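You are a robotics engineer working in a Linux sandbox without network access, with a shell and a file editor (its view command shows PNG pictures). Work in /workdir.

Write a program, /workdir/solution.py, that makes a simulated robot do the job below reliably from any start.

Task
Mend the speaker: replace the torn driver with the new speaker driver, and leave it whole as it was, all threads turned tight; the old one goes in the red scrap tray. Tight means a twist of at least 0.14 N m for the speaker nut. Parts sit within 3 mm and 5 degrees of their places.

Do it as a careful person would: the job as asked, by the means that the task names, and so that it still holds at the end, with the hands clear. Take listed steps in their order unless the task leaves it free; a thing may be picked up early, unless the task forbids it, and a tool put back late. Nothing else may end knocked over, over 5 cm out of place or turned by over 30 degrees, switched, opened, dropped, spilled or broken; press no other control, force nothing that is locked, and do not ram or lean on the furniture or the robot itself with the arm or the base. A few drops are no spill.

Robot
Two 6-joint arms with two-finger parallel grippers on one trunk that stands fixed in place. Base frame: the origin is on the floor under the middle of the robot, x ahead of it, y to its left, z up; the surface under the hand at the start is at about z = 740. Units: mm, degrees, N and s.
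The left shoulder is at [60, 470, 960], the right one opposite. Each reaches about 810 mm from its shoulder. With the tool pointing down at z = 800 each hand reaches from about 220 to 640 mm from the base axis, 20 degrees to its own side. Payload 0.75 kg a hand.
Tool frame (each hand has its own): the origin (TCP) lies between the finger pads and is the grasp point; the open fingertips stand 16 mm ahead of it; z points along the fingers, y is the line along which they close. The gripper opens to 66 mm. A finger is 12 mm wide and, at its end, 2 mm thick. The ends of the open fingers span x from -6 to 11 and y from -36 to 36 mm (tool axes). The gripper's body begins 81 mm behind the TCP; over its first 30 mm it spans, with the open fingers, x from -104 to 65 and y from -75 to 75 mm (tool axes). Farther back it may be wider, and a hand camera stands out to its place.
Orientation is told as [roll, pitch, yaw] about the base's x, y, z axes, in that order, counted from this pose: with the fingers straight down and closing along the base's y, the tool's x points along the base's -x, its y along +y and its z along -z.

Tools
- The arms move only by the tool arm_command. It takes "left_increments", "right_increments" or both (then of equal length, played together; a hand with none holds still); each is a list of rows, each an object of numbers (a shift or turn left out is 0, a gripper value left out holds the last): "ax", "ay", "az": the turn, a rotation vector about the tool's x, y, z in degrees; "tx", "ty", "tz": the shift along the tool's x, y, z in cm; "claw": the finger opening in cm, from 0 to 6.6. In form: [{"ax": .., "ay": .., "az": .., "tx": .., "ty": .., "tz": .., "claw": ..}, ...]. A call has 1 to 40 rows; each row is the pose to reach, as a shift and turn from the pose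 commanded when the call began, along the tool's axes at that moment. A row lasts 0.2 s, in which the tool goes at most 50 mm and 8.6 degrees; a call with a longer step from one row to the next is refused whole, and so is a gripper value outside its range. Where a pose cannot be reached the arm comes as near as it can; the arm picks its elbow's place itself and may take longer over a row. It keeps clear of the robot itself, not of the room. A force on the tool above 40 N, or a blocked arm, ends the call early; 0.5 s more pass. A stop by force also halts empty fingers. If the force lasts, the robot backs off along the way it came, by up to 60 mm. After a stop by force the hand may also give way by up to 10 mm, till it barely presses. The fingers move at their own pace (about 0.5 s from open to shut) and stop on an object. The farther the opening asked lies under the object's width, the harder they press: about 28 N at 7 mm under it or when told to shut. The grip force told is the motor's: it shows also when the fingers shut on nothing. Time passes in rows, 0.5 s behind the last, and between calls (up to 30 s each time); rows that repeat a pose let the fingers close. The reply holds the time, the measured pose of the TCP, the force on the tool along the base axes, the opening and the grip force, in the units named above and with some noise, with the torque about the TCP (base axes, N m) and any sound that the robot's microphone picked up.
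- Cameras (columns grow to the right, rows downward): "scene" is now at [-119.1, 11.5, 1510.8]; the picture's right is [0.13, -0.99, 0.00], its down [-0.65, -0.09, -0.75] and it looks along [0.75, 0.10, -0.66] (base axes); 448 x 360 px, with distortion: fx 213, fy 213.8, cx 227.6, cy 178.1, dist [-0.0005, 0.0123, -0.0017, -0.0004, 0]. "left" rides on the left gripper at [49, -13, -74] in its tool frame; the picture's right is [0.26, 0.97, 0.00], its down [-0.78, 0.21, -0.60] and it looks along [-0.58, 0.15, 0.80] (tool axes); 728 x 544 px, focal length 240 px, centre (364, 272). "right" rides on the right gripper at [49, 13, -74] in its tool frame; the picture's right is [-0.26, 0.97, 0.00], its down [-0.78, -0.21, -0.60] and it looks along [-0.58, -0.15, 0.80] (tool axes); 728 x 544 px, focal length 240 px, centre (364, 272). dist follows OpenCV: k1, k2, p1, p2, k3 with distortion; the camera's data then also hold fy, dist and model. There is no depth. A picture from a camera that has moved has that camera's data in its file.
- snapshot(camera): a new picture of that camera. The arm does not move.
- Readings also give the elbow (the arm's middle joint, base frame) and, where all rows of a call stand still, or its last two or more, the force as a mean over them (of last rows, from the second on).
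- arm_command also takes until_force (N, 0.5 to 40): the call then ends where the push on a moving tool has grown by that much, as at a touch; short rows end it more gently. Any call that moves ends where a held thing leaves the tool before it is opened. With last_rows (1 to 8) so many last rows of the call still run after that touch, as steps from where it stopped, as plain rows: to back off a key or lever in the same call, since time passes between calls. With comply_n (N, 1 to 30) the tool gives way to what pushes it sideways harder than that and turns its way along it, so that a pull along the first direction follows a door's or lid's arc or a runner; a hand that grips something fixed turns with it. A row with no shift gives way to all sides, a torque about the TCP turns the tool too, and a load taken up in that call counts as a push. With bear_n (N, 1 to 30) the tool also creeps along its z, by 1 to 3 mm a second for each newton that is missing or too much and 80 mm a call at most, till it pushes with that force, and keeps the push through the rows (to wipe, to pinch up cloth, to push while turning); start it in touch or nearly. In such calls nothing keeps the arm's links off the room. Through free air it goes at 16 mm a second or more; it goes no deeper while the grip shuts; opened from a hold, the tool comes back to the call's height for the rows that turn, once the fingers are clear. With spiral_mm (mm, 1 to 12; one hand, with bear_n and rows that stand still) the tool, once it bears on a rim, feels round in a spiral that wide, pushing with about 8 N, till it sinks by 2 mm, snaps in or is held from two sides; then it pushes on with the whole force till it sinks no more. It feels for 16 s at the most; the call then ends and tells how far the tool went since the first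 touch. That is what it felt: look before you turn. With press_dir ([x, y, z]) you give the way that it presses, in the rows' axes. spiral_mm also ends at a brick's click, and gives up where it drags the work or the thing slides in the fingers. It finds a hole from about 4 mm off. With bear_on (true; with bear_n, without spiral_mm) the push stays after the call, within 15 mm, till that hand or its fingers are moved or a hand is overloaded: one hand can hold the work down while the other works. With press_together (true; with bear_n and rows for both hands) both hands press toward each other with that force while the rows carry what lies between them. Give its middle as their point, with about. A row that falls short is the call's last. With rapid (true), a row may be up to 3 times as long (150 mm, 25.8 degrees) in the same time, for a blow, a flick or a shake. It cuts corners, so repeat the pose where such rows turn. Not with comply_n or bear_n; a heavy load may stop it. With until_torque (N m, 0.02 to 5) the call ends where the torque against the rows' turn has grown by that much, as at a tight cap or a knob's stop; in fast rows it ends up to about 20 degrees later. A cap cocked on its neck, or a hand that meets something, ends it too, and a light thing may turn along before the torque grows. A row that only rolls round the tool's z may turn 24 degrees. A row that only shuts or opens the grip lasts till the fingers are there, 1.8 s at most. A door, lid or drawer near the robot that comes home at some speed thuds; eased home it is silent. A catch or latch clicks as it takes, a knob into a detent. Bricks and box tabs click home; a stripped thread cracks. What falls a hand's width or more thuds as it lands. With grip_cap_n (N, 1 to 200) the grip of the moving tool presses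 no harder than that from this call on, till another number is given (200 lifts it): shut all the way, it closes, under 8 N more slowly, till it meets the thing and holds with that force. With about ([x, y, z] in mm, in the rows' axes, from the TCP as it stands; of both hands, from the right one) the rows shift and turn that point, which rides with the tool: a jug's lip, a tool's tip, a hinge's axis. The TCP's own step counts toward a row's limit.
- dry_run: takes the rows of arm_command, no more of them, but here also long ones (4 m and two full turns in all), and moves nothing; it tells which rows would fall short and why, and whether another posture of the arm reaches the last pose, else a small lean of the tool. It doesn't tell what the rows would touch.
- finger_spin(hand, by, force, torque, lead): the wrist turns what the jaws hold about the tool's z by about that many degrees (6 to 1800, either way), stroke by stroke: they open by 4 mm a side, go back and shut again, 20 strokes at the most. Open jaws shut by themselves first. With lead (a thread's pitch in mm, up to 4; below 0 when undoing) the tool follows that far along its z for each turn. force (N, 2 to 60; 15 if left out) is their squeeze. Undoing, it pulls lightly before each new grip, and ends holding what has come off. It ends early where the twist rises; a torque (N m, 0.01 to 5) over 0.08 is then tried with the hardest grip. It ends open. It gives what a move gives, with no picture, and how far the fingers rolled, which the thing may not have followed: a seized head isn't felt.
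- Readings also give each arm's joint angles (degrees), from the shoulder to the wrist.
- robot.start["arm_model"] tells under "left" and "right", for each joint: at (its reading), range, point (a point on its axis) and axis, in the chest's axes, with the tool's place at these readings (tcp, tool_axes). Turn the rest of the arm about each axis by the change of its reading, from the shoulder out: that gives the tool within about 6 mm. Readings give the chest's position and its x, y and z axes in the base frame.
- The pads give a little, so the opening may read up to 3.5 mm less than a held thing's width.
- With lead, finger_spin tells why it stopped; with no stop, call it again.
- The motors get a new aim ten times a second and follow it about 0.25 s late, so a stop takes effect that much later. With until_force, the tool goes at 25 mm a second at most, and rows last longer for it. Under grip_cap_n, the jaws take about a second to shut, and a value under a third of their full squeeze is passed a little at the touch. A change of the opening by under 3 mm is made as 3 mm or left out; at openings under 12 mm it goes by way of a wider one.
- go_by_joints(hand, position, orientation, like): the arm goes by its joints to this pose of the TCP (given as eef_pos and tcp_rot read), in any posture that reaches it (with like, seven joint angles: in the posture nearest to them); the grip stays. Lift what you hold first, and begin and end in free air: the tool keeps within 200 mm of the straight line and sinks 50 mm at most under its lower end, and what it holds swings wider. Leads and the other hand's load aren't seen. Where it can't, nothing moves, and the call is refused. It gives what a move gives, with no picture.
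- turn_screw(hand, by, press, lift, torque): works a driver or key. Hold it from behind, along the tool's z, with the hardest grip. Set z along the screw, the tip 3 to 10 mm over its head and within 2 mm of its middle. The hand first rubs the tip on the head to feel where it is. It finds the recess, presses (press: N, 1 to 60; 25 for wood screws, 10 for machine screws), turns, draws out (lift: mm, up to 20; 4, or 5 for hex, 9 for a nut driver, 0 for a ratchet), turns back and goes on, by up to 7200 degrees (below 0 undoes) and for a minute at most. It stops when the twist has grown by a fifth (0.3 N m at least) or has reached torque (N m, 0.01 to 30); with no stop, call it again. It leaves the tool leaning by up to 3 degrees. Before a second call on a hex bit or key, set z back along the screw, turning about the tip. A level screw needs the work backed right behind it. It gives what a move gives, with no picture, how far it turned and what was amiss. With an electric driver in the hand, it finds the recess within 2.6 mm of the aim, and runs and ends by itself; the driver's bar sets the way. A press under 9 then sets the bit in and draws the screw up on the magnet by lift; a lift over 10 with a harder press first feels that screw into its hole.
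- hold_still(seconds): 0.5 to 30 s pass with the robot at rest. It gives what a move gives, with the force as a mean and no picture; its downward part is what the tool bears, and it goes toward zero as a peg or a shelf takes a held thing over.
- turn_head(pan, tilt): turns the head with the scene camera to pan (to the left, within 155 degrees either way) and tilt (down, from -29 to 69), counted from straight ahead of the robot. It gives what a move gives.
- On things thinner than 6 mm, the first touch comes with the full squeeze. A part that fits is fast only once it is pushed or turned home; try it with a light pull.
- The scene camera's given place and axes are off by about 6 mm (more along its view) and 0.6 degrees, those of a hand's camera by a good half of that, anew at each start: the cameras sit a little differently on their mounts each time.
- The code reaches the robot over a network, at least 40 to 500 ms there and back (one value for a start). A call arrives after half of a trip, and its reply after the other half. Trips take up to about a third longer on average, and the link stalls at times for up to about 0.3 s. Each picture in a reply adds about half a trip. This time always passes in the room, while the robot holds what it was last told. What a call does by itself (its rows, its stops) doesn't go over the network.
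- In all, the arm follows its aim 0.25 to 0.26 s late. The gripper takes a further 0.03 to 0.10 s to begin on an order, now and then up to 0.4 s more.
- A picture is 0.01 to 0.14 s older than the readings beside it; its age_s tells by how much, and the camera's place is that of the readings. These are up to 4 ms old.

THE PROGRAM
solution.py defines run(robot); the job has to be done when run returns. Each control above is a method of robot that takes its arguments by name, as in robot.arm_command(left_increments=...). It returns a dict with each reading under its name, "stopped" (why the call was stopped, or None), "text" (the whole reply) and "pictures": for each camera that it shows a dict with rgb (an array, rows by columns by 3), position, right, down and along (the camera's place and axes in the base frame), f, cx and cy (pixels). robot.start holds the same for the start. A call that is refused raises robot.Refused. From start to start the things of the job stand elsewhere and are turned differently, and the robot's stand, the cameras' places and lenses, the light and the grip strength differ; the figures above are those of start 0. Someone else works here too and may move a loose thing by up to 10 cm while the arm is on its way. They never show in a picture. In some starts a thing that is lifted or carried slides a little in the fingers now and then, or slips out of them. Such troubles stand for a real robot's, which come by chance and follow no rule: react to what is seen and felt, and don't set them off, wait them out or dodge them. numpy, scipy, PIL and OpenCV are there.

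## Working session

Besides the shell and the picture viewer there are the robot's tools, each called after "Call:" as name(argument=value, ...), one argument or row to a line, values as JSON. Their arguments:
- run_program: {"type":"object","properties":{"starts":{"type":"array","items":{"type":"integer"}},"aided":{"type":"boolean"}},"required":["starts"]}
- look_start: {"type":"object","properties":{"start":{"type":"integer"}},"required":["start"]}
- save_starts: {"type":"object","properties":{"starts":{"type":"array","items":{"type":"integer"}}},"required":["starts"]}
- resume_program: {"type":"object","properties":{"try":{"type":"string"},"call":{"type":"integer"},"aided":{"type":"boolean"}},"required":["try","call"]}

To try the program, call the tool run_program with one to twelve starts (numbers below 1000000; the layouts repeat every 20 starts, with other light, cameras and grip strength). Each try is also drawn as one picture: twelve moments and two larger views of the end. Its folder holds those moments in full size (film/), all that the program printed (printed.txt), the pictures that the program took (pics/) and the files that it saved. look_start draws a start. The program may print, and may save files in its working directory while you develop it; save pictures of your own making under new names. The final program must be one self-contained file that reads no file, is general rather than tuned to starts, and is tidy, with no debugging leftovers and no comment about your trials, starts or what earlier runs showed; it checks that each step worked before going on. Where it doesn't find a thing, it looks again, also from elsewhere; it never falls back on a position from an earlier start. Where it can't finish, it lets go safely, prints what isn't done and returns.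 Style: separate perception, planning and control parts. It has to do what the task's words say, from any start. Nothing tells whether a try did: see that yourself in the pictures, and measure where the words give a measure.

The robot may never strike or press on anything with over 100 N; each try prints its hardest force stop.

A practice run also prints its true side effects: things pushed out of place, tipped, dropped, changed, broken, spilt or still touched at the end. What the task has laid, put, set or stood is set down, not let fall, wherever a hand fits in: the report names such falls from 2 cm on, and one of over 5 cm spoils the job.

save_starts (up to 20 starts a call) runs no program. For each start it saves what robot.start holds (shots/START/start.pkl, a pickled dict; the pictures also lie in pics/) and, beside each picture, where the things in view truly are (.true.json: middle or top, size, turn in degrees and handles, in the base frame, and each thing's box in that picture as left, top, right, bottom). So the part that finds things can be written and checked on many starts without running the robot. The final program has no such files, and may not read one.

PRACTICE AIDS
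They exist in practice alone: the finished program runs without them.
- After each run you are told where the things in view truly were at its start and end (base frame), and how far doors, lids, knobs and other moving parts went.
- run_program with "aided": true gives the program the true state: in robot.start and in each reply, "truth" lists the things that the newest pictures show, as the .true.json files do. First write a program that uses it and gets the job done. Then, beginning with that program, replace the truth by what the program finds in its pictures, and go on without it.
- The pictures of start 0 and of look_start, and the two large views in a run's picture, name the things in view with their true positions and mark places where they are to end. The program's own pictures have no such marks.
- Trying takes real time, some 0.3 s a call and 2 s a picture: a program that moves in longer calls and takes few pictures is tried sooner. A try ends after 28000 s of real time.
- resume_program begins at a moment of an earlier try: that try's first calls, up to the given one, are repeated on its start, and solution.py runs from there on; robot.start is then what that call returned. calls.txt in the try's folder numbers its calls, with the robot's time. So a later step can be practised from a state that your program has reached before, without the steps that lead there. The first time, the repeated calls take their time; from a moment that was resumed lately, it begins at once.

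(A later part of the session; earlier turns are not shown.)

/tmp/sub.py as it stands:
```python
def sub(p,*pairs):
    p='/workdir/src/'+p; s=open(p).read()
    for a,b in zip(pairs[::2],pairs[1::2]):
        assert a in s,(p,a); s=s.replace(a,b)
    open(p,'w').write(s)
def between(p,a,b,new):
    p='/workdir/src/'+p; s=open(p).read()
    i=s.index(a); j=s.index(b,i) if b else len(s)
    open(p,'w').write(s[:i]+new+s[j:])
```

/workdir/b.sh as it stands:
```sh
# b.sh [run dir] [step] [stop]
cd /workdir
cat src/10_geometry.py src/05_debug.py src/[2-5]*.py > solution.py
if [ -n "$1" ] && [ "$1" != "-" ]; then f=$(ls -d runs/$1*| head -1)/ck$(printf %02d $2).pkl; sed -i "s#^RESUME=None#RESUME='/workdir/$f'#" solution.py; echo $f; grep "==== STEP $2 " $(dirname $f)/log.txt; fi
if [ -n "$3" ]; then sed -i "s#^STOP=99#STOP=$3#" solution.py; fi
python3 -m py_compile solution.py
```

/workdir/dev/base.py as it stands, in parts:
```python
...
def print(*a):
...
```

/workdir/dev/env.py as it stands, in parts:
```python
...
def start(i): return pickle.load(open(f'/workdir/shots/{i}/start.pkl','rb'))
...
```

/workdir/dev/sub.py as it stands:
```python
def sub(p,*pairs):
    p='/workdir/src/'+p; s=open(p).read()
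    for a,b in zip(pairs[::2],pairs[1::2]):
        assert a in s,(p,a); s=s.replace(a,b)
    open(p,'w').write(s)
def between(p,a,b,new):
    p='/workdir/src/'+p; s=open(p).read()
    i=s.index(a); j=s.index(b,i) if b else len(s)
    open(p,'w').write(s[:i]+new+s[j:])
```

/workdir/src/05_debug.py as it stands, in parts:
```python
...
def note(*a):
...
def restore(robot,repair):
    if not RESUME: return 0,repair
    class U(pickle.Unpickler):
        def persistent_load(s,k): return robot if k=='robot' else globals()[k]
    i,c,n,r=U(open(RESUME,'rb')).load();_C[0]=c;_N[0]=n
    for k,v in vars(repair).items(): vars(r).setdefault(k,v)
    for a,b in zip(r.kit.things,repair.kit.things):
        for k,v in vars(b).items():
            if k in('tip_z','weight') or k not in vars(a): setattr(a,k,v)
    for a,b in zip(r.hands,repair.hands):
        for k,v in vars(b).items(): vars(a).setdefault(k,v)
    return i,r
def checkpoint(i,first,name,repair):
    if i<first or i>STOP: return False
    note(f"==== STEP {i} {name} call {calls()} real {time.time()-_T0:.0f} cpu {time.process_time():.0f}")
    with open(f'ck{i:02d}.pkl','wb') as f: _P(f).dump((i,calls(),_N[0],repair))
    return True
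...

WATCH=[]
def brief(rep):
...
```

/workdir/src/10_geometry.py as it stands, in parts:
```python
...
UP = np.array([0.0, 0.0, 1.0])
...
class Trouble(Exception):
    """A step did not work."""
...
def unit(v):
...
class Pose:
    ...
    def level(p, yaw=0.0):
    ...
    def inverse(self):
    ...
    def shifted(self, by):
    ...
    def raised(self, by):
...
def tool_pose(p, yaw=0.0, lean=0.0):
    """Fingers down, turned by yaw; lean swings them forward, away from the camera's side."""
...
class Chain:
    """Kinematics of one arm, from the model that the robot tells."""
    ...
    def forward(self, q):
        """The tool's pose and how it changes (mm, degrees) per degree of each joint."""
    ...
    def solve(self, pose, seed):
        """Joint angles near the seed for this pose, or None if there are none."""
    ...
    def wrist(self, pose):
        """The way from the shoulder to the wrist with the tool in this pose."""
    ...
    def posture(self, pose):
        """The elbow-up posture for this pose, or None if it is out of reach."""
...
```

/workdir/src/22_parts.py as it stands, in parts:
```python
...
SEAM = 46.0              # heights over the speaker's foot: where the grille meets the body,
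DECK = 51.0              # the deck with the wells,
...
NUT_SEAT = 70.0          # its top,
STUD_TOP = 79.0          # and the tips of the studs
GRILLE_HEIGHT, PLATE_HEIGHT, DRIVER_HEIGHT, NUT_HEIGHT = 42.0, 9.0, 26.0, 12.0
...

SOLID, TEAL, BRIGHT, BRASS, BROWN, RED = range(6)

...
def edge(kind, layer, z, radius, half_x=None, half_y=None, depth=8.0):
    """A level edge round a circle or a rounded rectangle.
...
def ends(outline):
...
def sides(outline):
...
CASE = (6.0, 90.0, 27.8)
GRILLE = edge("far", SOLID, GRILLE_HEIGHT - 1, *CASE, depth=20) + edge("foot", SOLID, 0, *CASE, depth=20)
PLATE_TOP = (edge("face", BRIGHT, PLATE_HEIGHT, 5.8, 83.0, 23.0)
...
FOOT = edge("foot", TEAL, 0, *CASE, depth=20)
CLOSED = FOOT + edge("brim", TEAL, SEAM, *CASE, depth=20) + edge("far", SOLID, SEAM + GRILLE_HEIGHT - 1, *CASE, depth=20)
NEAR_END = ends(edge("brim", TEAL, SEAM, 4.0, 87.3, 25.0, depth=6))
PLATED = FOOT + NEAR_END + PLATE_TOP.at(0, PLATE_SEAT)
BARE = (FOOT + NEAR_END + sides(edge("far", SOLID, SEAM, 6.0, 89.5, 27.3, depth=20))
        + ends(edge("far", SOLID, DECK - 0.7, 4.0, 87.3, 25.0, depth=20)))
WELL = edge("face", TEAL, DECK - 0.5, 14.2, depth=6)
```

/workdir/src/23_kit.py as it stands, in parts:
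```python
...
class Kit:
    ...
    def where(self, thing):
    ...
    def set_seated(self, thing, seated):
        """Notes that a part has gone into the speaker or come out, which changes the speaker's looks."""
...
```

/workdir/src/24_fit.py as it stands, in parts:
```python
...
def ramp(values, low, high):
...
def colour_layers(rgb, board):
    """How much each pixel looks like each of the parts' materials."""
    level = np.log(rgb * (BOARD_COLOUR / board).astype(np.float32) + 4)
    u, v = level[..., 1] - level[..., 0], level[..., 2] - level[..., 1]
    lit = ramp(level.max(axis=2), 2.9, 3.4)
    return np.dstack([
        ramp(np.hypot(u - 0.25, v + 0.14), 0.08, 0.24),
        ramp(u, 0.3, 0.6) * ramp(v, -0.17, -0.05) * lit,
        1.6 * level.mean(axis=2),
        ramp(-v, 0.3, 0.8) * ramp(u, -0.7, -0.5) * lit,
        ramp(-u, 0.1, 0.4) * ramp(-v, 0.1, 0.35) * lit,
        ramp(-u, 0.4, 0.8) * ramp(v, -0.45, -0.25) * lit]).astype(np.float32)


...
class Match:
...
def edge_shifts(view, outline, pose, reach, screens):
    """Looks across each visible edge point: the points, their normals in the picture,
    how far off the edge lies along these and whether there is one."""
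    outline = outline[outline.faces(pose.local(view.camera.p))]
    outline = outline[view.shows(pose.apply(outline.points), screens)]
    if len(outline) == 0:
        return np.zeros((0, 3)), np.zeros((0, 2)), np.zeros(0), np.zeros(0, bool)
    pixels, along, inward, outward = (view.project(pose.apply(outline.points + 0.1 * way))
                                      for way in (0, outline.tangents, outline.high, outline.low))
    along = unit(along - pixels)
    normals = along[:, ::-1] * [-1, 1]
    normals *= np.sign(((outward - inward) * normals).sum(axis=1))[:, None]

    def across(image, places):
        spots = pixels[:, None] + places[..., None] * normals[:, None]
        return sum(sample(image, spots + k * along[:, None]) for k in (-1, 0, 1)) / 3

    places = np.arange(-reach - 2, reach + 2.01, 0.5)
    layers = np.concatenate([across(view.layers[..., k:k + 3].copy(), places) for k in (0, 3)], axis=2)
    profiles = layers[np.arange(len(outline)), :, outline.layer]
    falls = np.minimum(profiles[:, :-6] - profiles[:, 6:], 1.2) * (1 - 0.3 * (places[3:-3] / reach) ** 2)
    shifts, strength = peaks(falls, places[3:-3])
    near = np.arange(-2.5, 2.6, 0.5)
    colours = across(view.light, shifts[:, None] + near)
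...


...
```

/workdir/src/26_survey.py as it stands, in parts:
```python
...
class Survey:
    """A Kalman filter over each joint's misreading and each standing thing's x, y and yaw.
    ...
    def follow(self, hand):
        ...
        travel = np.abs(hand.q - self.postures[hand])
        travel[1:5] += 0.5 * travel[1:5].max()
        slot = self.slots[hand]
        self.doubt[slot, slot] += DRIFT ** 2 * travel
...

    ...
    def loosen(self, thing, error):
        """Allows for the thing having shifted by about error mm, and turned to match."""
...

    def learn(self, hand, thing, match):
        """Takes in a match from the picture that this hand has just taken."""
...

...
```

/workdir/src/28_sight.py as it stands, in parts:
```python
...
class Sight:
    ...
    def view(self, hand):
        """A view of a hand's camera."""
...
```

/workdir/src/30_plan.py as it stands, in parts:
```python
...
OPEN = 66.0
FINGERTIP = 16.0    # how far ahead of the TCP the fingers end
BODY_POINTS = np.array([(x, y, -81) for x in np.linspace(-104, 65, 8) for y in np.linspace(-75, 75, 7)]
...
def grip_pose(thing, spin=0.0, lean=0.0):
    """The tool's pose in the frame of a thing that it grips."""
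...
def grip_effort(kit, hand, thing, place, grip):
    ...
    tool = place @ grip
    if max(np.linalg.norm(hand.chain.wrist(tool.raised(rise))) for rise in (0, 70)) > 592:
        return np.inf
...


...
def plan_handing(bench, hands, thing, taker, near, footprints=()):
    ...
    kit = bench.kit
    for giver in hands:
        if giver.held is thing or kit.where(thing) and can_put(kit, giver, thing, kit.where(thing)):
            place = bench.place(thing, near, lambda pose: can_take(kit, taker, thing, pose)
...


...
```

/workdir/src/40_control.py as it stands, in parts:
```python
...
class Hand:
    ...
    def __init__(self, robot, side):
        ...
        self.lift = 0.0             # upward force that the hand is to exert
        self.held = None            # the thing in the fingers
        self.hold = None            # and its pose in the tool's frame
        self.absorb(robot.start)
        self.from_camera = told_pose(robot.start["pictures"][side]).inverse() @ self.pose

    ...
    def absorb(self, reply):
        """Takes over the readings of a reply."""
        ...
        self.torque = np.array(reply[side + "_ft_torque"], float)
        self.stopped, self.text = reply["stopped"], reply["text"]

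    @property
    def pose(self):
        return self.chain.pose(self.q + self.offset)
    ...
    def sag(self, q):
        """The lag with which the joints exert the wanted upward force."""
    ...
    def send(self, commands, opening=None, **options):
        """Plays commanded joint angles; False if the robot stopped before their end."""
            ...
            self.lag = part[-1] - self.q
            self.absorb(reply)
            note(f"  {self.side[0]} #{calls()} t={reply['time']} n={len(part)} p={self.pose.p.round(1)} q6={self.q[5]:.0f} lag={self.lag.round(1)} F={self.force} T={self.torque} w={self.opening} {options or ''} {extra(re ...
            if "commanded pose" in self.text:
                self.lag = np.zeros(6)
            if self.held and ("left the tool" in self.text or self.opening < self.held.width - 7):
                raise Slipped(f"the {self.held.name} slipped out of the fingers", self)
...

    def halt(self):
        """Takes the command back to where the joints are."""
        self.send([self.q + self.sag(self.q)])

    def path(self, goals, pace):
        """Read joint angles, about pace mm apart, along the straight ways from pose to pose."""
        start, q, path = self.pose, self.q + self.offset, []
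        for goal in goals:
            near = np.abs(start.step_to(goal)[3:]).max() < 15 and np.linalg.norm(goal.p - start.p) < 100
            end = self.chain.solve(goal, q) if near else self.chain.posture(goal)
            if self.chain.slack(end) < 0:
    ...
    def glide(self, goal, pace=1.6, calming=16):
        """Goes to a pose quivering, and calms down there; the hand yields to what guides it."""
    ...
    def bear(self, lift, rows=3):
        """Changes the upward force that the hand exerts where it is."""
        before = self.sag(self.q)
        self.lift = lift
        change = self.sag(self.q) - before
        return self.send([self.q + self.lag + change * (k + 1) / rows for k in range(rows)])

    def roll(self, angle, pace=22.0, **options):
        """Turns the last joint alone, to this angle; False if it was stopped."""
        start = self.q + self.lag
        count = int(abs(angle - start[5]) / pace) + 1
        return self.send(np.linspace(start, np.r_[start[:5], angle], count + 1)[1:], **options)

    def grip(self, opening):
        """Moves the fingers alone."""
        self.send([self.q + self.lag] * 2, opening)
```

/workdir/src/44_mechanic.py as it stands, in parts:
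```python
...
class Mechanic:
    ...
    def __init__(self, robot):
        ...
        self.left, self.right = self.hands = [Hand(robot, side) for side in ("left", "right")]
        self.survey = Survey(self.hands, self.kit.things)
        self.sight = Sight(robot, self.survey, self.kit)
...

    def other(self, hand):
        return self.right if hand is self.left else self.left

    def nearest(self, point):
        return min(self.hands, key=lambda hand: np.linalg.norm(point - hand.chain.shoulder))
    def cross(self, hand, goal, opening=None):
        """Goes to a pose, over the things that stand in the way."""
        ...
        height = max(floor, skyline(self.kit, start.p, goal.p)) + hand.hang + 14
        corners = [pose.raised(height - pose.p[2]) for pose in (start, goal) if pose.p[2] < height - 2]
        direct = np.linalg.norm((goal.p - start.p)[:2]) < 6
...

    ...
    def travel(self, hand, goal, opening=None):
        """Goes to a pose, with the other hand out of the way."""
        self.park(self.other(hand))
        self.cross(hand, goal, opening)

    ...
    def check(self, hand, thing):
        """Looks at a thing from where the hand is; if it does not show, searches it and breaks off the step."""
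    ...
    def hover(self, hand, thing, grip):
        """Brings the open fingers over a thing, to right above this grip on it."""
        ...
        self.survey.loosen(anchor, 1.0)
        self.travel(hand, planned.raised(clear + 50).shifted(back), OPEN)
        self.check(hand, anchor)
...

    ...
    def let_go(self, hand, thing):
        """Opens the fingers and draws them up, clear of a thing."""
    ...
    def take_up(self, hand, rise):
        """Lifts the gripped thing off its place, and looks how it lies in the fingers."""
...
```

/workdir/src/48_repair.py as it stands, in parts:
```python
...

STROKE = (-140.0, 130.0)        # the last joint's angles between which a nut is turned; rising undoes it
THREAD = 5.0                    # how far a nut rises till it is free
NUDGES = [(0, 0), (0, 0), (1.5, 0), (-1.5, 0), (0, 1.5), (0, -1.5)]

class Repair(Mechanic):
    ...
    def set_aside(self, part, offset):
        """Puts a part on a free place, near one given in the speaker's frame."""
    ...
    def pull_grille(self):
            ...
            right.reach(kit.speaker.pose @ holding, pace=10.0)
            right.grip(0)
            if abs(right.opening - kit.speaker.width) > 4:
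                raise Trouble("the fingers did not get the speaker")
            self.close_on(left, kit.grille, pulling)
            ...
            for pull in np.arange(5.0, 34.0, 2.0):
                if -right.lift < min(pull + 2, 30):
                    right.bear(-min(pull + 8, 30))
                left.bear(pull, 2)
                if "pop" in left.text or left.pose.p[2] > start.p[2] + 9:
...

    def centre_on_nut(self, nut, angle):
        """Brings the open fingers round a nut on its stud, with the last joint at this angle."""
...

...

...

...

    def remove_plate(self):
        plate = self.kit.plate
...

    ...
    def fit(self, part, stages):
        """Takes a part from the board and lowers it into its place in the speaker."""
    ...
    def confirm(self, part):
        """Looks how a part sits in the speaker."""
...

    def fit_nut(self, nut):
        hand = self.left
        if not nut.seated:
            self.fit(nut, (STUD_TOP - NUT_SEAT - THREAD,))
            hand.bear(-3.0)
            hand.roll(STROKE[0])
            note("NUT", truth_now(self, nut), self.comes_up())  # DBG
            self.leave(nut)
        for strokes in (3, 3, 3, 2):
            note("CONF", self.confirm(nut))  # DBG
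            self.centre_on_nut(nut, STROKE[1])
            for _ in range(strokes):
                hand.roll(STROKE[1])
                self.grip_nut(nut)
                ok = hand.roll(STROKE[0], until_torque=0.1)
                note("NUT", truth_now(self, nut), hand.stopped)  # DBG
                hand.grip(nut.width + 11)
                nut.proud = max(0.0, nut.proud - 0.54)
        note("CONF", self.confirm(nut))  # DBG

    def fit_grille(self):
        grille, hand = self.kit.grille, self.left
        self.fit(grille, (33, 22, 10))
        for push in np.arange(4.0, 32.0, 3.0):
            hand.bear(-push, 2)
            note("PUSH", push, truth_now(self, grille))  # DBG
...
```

View /workdir/pics/a.png

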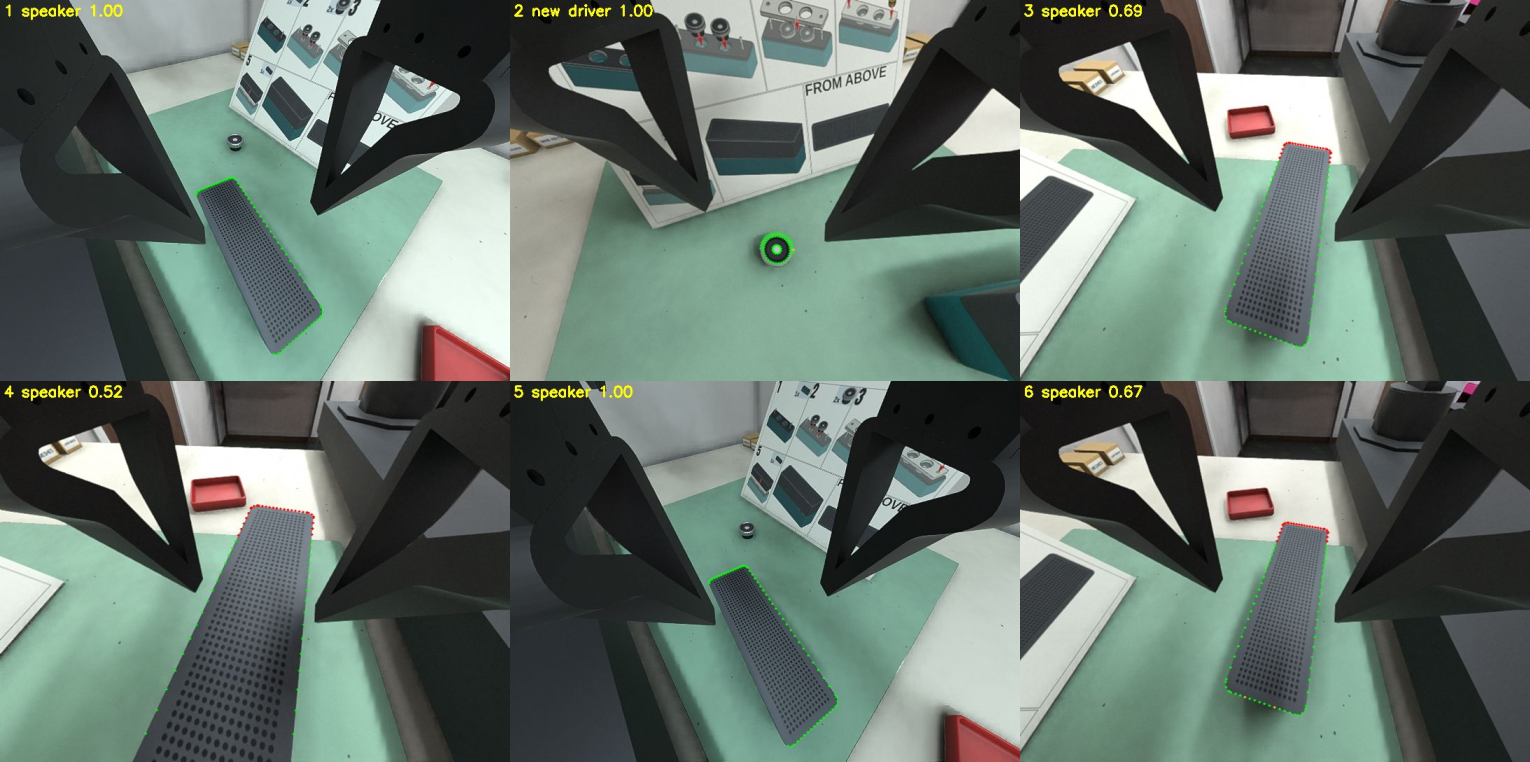

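```bash
cd /workdir && cat > /tmp/t.py <<'EOF'
exec(open('/workdir/dev/env.py').read())
st=start(4);ch=Chain(st,'left');print(ch.points,ch.limits,ch.rest)
print(np.linalg.norm(ch.points[2]-ch.points[1]),np.linalg.norm(ch.points[4]-ch.points[2]))
for p in ([394,-61,783],[403,-76,801],[398,-69,868],[398,-69,850],[380,-50,868]):
    t=tool_pose(p,0);print(p,np.linalg.norm(ch.wrist(t)),ch.posture(t))
EOF
python3 /tmp/t.py; cat dev/plancheck.py
```

```text
[[  60.1  470.   912. ]
 [  60.1  470.   960.1]
 [ 110.4  410.9 1255.9]
 [ 239.1  260.  1281.9]
 [ 303.4  184.5 1294.9]
 [ 302.   186.2 1190.2]] [[-175.  175.]
 [-104.   70.]
 [   2.  178.]
 [-175.  175.]
 [-105.  126.]
 [-175.  175.]] [49.56  3.47 79.06 -0.02 98.66 49.38]
305.8112816754804 300.0449299688298
[394, -61, 783] 627.6646361649985 None
[403, -76, 801] 646.0249435024364 None
[398, -69, 868] 645.2010001348136 None
[398, -69, 850] 642.443148021502 None
[380, -50, 868] 619.9378441222667 None
exec(open('/workdir/dev/env.py').read())
import builtins
class R: pass
def calls(): return 0
def P(p): return None if p is None else (tuple(int(v) for v in p.p[:2]),round(p.yaw))
for i in (map(int,sys.argv[1:]) if sys.argv[1:] else range(20)):
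    r=R();r.start=start(i);T=truths(i);L,Rr=Hand(r,'left'),Hand(r,'right');kit=Kit()
    b=T['work board'];s=T['speaker body'];d=T['speaker driver'];t=T['scrap tray']
    kit.speaker.pose=Pose.level([*s['centre'][:2],BOARD],90+wrap(s['yaw']-90,180));kit.spare.pose=Pose.level([*d['centre'][:2],BOARD]);kit.tray.pose=Pose.level([*t['centre'][:2],TABLE],t['yaw'])
    bench=Bench.__new__(Bench);bench.kit=kit
    x, y = np.meshgrid(np.arange(200, 680, CELL), np.arange(-330, 600, CELL), indexing="ij");bench.cells=np.dstack([x, y, np.full(x.shape, BOARD)])
    loc=Pose.level(b['centre'],b['yaw']+90).local(bench.cells);bench.free=np.uint8((loc[...,0]>-265)&(loc[...,0]<77-30)&(np.abs(loc[...,1])<305))
    work=bench.work_place();out=[f"{i} w{P(work)[0]}"];t0=time.time()
    def lean(c): return round(np.degrees(np.arccos(abs(c.grip.R[2,2]))))
    def C(h,th,tg,into=False):
        c=plan_carry(kit,h,th,tg,into);return f"{h.side[0]}{lean(c)}" if c else 'FAIL'
    blocked=work_footprints(kit,work);H=[L,Rr]
    def hand_on(th,near,fp=()):
        try: h,pl=plan_handing(bench,H,th,L,near,fp)
        except TypeError: out.append('FAIL '+th.name);return
        out.append(f"{th.name[:3]} {P(th.pose)[0] if th.pose else ''}>{P(pl)[0]}{'' if pl.yaw else 'X'} {'' if h.held else C(h,th,pl)}");th.pose=pl
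    if touches(kit.spare,blocked) or not can_take(kit,L,kit.spare,kit.spare.pose): hand_on(kit.spare,kit.spare.pose.p[:2],blocked)
    out.append('spk '+(C(L,kit.speaker,work) if plan_carry(kit,L,kit.speaker,work) else C(Rr,kit.speaker,work)));kit.speaker.pose=work
    def aside(part,off,lean=0):
        kit.set_seated(part,False);L.held=part;L.hold=grip_pose(part,0,lean).inverse();hand_on(part,work.apply([*off,0])[:2]);L.held=None
    aside(kit.grille,(0,-110),-22);aside(kit.nuts[0],(135,30));aside(kit.nuts[1],(135,30));aside(kit.plate,(200,-60))
    for x in(-27.,27.): kit.set_well(x);out.append(C(Rr,kit.torn,kit.tray.pose.raised(4)))
    kit.set_seated(kit.torn,False)
    for part in(kit.spare,kit.plate,*kit.nuts,kit.grille):
        if C(L,part,work@part.seat,True)=='FAIL': hand_on(part,RELAY_PLACE)
        out.append(C(L,part,work@part.seat,True));kit.set_seated(part,True)
    print('|'.join(out).replace(', ',','),round(time.time()-t0,1))
```

```bash
cd /workdir && cat > /tmp/ed.py <<'EOF'
exec(open('/workdir/dev/sub.py').read())
sub('22_parts.py',
"SOLID, TEAL, BRIGHT, BRASS, BROWN, RED = range(6)","SOLID, DARK, TEAL, BRIGHT, BRASS, BROWN, RED = range(7)",
"""GRILLE = edge("far", SOLID, GRILLE_HEIGHT - 1, *CASE, depth=20) + edge("foot", SOLID, 0, *CASE, depth=20)""",
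"""GRILLE = edge("far", DARK, GRILLE_HEIGHT - 1, *CASE, depth=20) + edge("foot", DARK, 0, *CASE, depth=20)""",
"""edge("far", SOLID, SEAM + GRILLE_HEIGHT - 1""","""edge("far", DARK, SEAM + GRILLE_HEIGHT - 1""",
"""sides(edge("far", SOLID, SEAM,""","""sides(edge("far", DARK, SEAM,""",
"""ends(edge("far", SOLID, DECK""","""ends(edge("far", DARK, DECK""")
sub('24_fit.py',
"""    return np.dstack([
        ramp(np.hypot(u - 0.25, v + 0.14), 0.08, 0.24),
""","""    solid = ramp(np.hypot(u - 0.25, v + 0.14), 0.08, 0.24)
    return np.dstack([
        solid,
        solid * ramp(-level[..., 1], -5.1, -4.85),
""",
"""across(view.layers[..., k:k + 3].copy(), places) for k in (0, 3)]""","""across(view.layers[..., k:k + 4].copy(), places) for k in (0, 4)]""")
sub('40_control.py',
"""        self.held = None            # the thing in the fingers
""","""        self.held = None            # the thing in the fingers
""",
"""        self.absorb(robot.start)
        self.from_camera""","""        self.partner = None         # the other hand
        self.absorb(robot.start)
        self.from_camera""",
"""        self.stopped, self.text = reply["stopped"], reply["text"]
""","""        self.stopped, self.text = reply["stopped"], reply["text"]
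        if "commanded pose" in self.text:
            self.lag = np.zeros(6)
""",
"""            self.absorb(reply)
            note(""","""            self.absorb(reply)
            self.partner.absorb(reply)
            note(""",
"""            if "commanded pose" in self.text:
                self.lag = np.zeros(6)
            if self.held and""","""            if self.held and""",
"""    def halt(self):
        \"\"\"Takes the command back to where the joints are.\"\"\"
        self.send([self.q + self.sag(self.q)])
""","""    def halt(self):
        \"\"\"Takes the command back to where the joints are.\"\"\"
        self.send([self.q + self.sag(self.q)])

    def within_reach(self, pose):
        \"\"\"This pose, drawn towards the shoulder as far as need be.\"\"\"
        wrist = self.chain.wrist(pose)
        too_far = np.linalg.norm(wrist[:2]) - np.sqrt(max(STRETCH ** 2 - wrist[2] ** 2, 0.0))
        return pose.shifted(-unit(wrist * [1, 1, 0]) * max(too_far, 0.0))
""",
"""        before = self.sag(self.q)
        self.lift = lift
        change = self.sag(self.q) - before
        return self.send([self.q + self.lag + change * (k + 1) / rows for k in range(rows)])
""","""        before = self.sag(self.q)
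        self.lift = lift
        change = self.sag(self.q) - before
        if not self.send([self.q + self.lag + change * (k + 1) / rows for k in range(rows)]):
            self.lift = self.partner.lift = 0.0
            raise Trouble(f"the {self.side} hand was stopped")
""",
"""    def roll(self, angle, pace=22.0, **options):
        \"\"\"Turns the last joint alone, to this angle; False if it was stopped.\"\"\"
        start = self.q + self.lag
        count = int(abs(angle - start[5]) / pace) + 1
        return self.send(np.linspace(start, np.r_[start[:5], angle], count + 1)[1:], **options)
""","""    def roll(self, angle, pace=22.9, **options):
        \"\"\"Turns the last joint alone, to this angle; False if it was stopped.\"\"\"
        start = self.q + self.lag
        count = int(abs(angle - start[5]) / pace) + 1
        return self.send(np.linspace(start, np.r_[start[:5], angle], count + 1)[1:], **options)
""",
"""    def grip(self, opening):
        \"\"\"Moves the fingers alone.\"\"\"
        self.send([self.q + self.lag] * 2, opening)""",
"""    def grip(self, opening, rise=0.0):
        \"\"\"Moves the fingers, and the command upward by rise.\"\"\"
        step = np.linalg.solve(self.chain.forward(self.q)[1], np.r_[UP * rise, 0, 0, 0])
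        self.send([self.q + self.lag + step] * 2, opening)""")
sub('30_plan.py',
"FINGERTIP = 16.0 ","STRETCH = 596.0     # the longest safe way from shoulder to wrist\nFINGERTIP = 16.0 ",
"for rise in (0, 70)) > 592:","for rise in (0, 70)) > STRETCH - 6:",
"    for giver in hands:\n","    for giver in sorted(hands, key=lambda hand: np.linalg.norm(hand.chain.shoulder[:2] - near)):\n")
sub('44_mechanic.py',
"        self.survey = Survey(","        self.left.partner, self.right.partner = self.right, self.left\n        self.survey = Survey(",
"""    def other(self, hand):
        return self.right if hand is self.left else self.left

""","",
"self.other(hand)","hand.partner",
"corners = [pose.raised(height - pose.p[2]) for","corners = [hand.within_reach(pose.raised(height - pose.p[2])) for",
"self.travel(hand, planned.raised(clear + 50).shifted(back), OPEN)","self.travel(hand, hand.within_reach(planned.raised(clear + 50).shifted(back)), OPEN)")
sub('26_survey.py',
"""    def learn(self""","""    def swing(self, thing, pivot, angle):
        \"\"\"Allows for the thing having turned by about this angle round a point.\"\"\"
        step = angle * np.r_[np.radians(np.cross(UP, thing.pose.p - pivot))[:2], 1.0]
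        self.doubt[np.ix_(self.slots[thing], self.slots[thing])] += np.outer(step, step)

    def learn(self""",
"travel[1:5] += 0.5 * travel[1:5].max()","travel[1:5] += 0.5 * travel[1:].max()")
sub('48_repair.py',
"""                if -right.lift < min(pull + 2, 30):
                    right.bear(-min(pull + 8, 30))
""","""                if -right.lift < min(pull + 2, 24) and right.force[2] < 28:
                    right.bear(max(right.lift - 6, -25))
""",
"            right.grip(0)\n","            right.grip(0)\n            right.bear(-8.0)\n",
"STROKE = (-140.0, 130.0) ","STROKE = (-160.0, 160.0) ")
between('48_repair.py',"    def centre_on_nut","    def remove_plate",'''    def pinch_nut(self, nut, squeeze):
        self.left.grip(nut.width - squeeze)
        if not -4 < self.left.opening - nut.width < 3:
            self.let_go(self.left, nut)
            raise Trouble("the fingers did not get the nut")

    def regrip(self, nut, angle, squeeze=LIGHT, rise=0.0):
        """Takes a new grip on a nut, with the last joint at this angle."""
        self.left.grip(nut.width + 11, rise)
        self.left.roll(angle)
        self.pinch_nut(nut, squeeze)

    def centre_on_nut(self, nut):
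        """Lowers the fingers round a nut on its stud; two grips across each other bring it onto the wrist's axis."""
        hand = self.left
        self.hover(hand, nut, grip_pose(nut))
        hand.glide(self.kit.where(nut) @ grip_pose(nut), 4.0, 8)
        self.survey.swing(self.kit.speaker, self.kit.where(nut).p, 6.0)
        self.survey.loosen(self.kit.speaker, 2.0)
        self.pinch_nut(nut, LIGHT)
        self.regrip(nut, hand.q[5] - 90)

    def comes_up(self):
        """Tries with a light pull whether the gripped thing is free; if not, the hand eases off again."""
        start = self.left.pose
        self.left.glide(start.raised(8), 4.0, 6)
        if self.left.pose.p[2] > start.p[2] + 4.5:
            return True
        self.left.glide(start, 4.0, 6)
        return False

    def undo_nut(self, nut):
        hand, height = self.left, grip_pose(nut).p[2]
        self.centre_on_nut(nut)
        self.pinch_nut(nut, HARD)
        hand.roll(hand.q[5] + 45, 8.0)
        for _ in range(12):
            self.regrip(nut, STROKE[0], rise=min(LEAD, THREAD - nut.proud))
            hand.roll(STROKE[1] - 20 * (nut.proud + LEAD >= THREAD))
            nut.proud = min(THREAD, nut.proud + LEAD)
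            if nut.proud == THREAD:
                self.pinch_nut(nut, HARD)
                if self.comes_up():
                    hand.held, hand.hold = nut, tool_pose(UP * height).inverse()
                    return self.take_up(hand, 12.0)
        self.let_go(hand, nut)
        raise Trouble("a nut did not come free")

    def look_along(self, x):
        """Looks along the speaker with the left hand, from over this place on it."""
        self.travel(self.left, self.kit.speaker.pose @ tool_pose((x, 0, 150)))
        self.check(self.left, self.kit.speaker)

    def remove_nut(self, nut):
        if nut.seated:
            self.undo_nut(nut)
        if self.left.held:
            self.look_along(nut.seat.p[0] / 2 - 55)
            self.set_aside(nut, (135, 30))

''')
sub('48_repair.py',"NUDGES =","LEAD = 0.7                      # and how far with each stroke\nLIGHT, HARD = 3.5, 22.0         # how far under a nut's width the fingers are told to go\nNUDGES =")
between('48_repair.py',"    def fit_nut","    def fit_grille",'''    def fit_nut(self, nut):
        hand = self.left
        if not nut.seated:
            self.fit(nut, (STUD_TOP - NUT_SEAT - THREAD,))
            hand.bear(-2.0)
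            hand.roll(STROKE[0])
            self.kit.set_seated(nut, True)
            hand.held = None
            hand.bear(0.0)
        else:
            self.centre_on_nut(nut)
        for _ in range(12):
            self.regrip(nut, STROKE[1], rise=-min(LEAD, nut.proud))
            free = hand.roll(STROKE[0], until_torque=0.07)
            nut.proud = max(0.0, nut.proud - LEAD)
            if not free:
                break
        self.regrip(nut, 100, HARD)
        for _ in range(14):
            hand.roll(hand.q[5] + hand.lag[5] - 2)
        self.survey.swing(self.kit.speaker, self.kit.where(nut).p, 6.0)
        self.let_go(hand, nut)
        note("CONF", self.confirm(nut))  # DBG

''')
sub('05_debug.py',"WATCH=[]","WATCH=['speaker body']","""    note(f"==== STEP""","""    WATCH[1:]={2:['speaker grille'],3:['speaker nut'],4:['speaker nut'],5:['driver clamp'],7:['torn driver'],8:['speaker driver'],9:['driver clamp'],10:['speaker nut'],11:['speaker nut'],12:['speaker grille']}.get(i,[])
    note(f"==== STEP""")
EOF
python3 /tmp/ed.py; sh b.sh; python3 dev/plancheck.py 2>&1 | cut -c1-250
```

```text
0 w(355,95)|new (446,-21)>(450,40) r25|spk l0|gri >(530,130) |nut >(320,260) |nut >(370,260) |cla >(430,300) |r15|r33|l0|l0|l0|l0|l0 0.8
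1 w(355,95)|spk l0|gri >(460,250)X |nut >(320,260) |nut >(320,310) |cla >(440,340)X |r15|r33|l0|l0|l0|l0|l0 0.6
2 w(355,95)|new (552,124)>(530,130) l15|spk l0|gri >(450,230) |nut >(320,260) |nut >(370,260) |cla >(370,380) |r15|r33|l0|l0|l0|l0|l0 0.8
3 w(355,95)|new (308,161)>(260,160) l0|spk l0|gri >(470,100) |nut >(320,260) |nut >(370,260) |cla >(430,300) |r15|r33|l0|l0|l0|l0|l0 0.9
4 w(355,95)|new (393,-67)>(260,-70) r0|spk l0|gri >(460,220) |nut >(320,260) |nut >(370,260) |cla >(410,360)X |r15|r33|l0|l0|l0|l0|l0 1.0
5 w(355,95)|new (336,98)>(260,100) l0|spk l0|gri >(470,90) |nut >(320,260) |nut >(370,260) |cla >(430,300) |r15|r33|l0|l0|l0|l0|l0 0.8
6 w(355,95)|new (392,137)>(450,140) l0|spk l0|gri >(450,280) |nut >(320,260) |nut >(370,260) |cla >(360,380) |r15|r33|l0|l0|l0|l0|l0 0.8
7 w(355,95)|spk r20|gri >(520,120) |nut >(320,260) |nut >(370,260) |cla >(410,320)X |r15|r33|l0|l0|l0|l0|l0 0.7
8 w(355,95)|new (430,22)>(450,40) l0|spk l0|gri >(460,220) |nut >(320,260) |nut >(370,260) |cla >(380,380) |r15|r33|l0|l0|l0|l0|l0 0.9
9 w(355,95)|spk l0|gri >(410,270)X |nut >(270,230) |nut >(270,280) |cla >(410,360)X |r15|r33|l0|l0|l0|l0|l0 0.6
10 w(355,95)|new (394,-73)>(260,-70) r0|spk l0|gri >(240,90) |nut >(320,260) |nut >(370,260) |cla >(440,230) |r15|r33|l0|l0|l0|l0|l0 1.0
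11 w(355,95)|spk l0|gri >(470,90) |nut >(350,260) |nut >(400,260) |cla >(460,290) |r15|r33|l0|l0|l0|l0|l0 0.7
12 w(355,95)|spk l0|gri >(470,90) |nut >(320,260) |nut >(370,260) |cla >(470,290) |r15|r33|l0|l0|l0|l0|l0 0.8
13 w(355,95)|FAIL new driver|spk l0|gri >(470,90) |nut >(320,260) |nut >(370,260) |cla >(410,320)X |r15|r33|new (498,-118)>(320,-50) r0|l0|l0|l0|l0|l0 2.6
14 w(355,95)|spk l0|gri >(460,250) |nut >(320,260) |nut >(370,260) |cla >(380,380) |r15|r33|l0|l0|l0|l0|l0 0.6
15 w(360,95)|new (476,20)>(460,50) l15|spk l0|gri >(540,140) |nut >(330,260) |nut >(380,260) |cla >(440,290) |r15|r33|l0|l0|l0|l0|l0 0.8
16 w(355,95)|spk l0|gri >(470,90) |nut >(320,260) |nut >(320,310) |cla >(470,290) |r15|r33|l0|l0|l0|l0|l0 0.5
17 w(355,95)|FAIL new driver|spk l0|gri >(470,90) |nut >(320,260) |nut >(370,260) |cla >(430,300) |r15|r33|new (583,17)>(320,-50) l33|l0|l0|l0|l0|l0 0.7
18 w(355,95)|new (459,-58)>(450,40) r25|spk l0|gri >(470,180) |nut >(320,260) |nut >(370,260) |cla >(410,320)X |r15|r33|l0|l0|l0|l0|l0 1.0
19 w(355,95)|FAIL new driver|spk l0|gri >(470,90) |nut >(320,260) |nut >(370,260) |cla >(430,300) |r15|r33|new (522,-113)>(320,-50) r15|l0|l0|l0|l0|l0 3.7
```

```bash
cd /workdir && python3 - <<'EOF'
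exec(open('/workdir/dev/sub.py').read())
sub('05_debug.py',"    return i,r\n","    r.left.partner,r.right.partner=r.right,r.left\n    return i,r\n")
EOF
sh b.sh 025_start12 3
```

```text
runs/025_start12/ck03.pkl
==== STEP 3 taking the first nut off call 108 real 335 cpu 27
```

Call:
resume_program(
  try="025_start12",
  call=108,
  aided=true,
)

```text
start 12: the program ran to its end; ended at 1603 s after 468 calls; force stops 1, the hardest at 41 N; side effects: none; picture: runs/026_start12/film.png
truly, at the start (base frame, mm): speaker body middle [326.0, 106.0, 789.0], turned -88.0 degrees; speaker driver middle [393.0, 342.0, 763.0], turned -19.0 degrees; speaker grille middle [326.0, 106.0, 817.0], turned -88.0 degrees; red scrap tray top [322.0, -188.0, 744.0], turned -74.0 degrees; scrap tray middle [322.0, -188.0, 750.0], turned -74.0 degrees; work board middle [461.0, 208.0, 745.0], turned -88.0 degrees; speaker leaflet middle [635.0, 213.0, 883.0], turned -88.0 degrees
truly, at the end (base frame, mm): speaker body middle [357.0, 103.0, 789.0], turned -89.0 degrees; speaker driver middle [357.0, 130.0, 798.0], turned -88.0 degrees; speaker driver middle [358.0, 77.0, 798.0], turned 102.0 degrees; driver clamp middle [295.0, 61.0, 816.0], turned -24.0 degrees; speaker nut middle [275.0, 241.0, 756.0], turned -72.0 degrees; speaker nut middle [358.0, 33.0, 823.0], turned 99.0 degrees; speaker grille middle [473.0, 103.0, 771.0], turned -90.0 degrees; torn driver middle [326.0, -183.0, 757.0], turned -105.0 degrees; red scrap tray top [324.0, -186.0, 744.0], turned -74.0 degrees; work board middle [461.0, 208.0, 745.0], turned -88.0 degrees; scrap tray middle [324.0, -186.0, 750.0], turned -74.0 degrees; speaker leaflet middle [635.0, 213.0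, 883.0], turned -88.0 degrees
Stopped, as the speaker was not where it had been. Not done: screwing the first nut tight; screwing the second nut tight; pressing the grille on; putting the speaker back; drawing the hands back.
```

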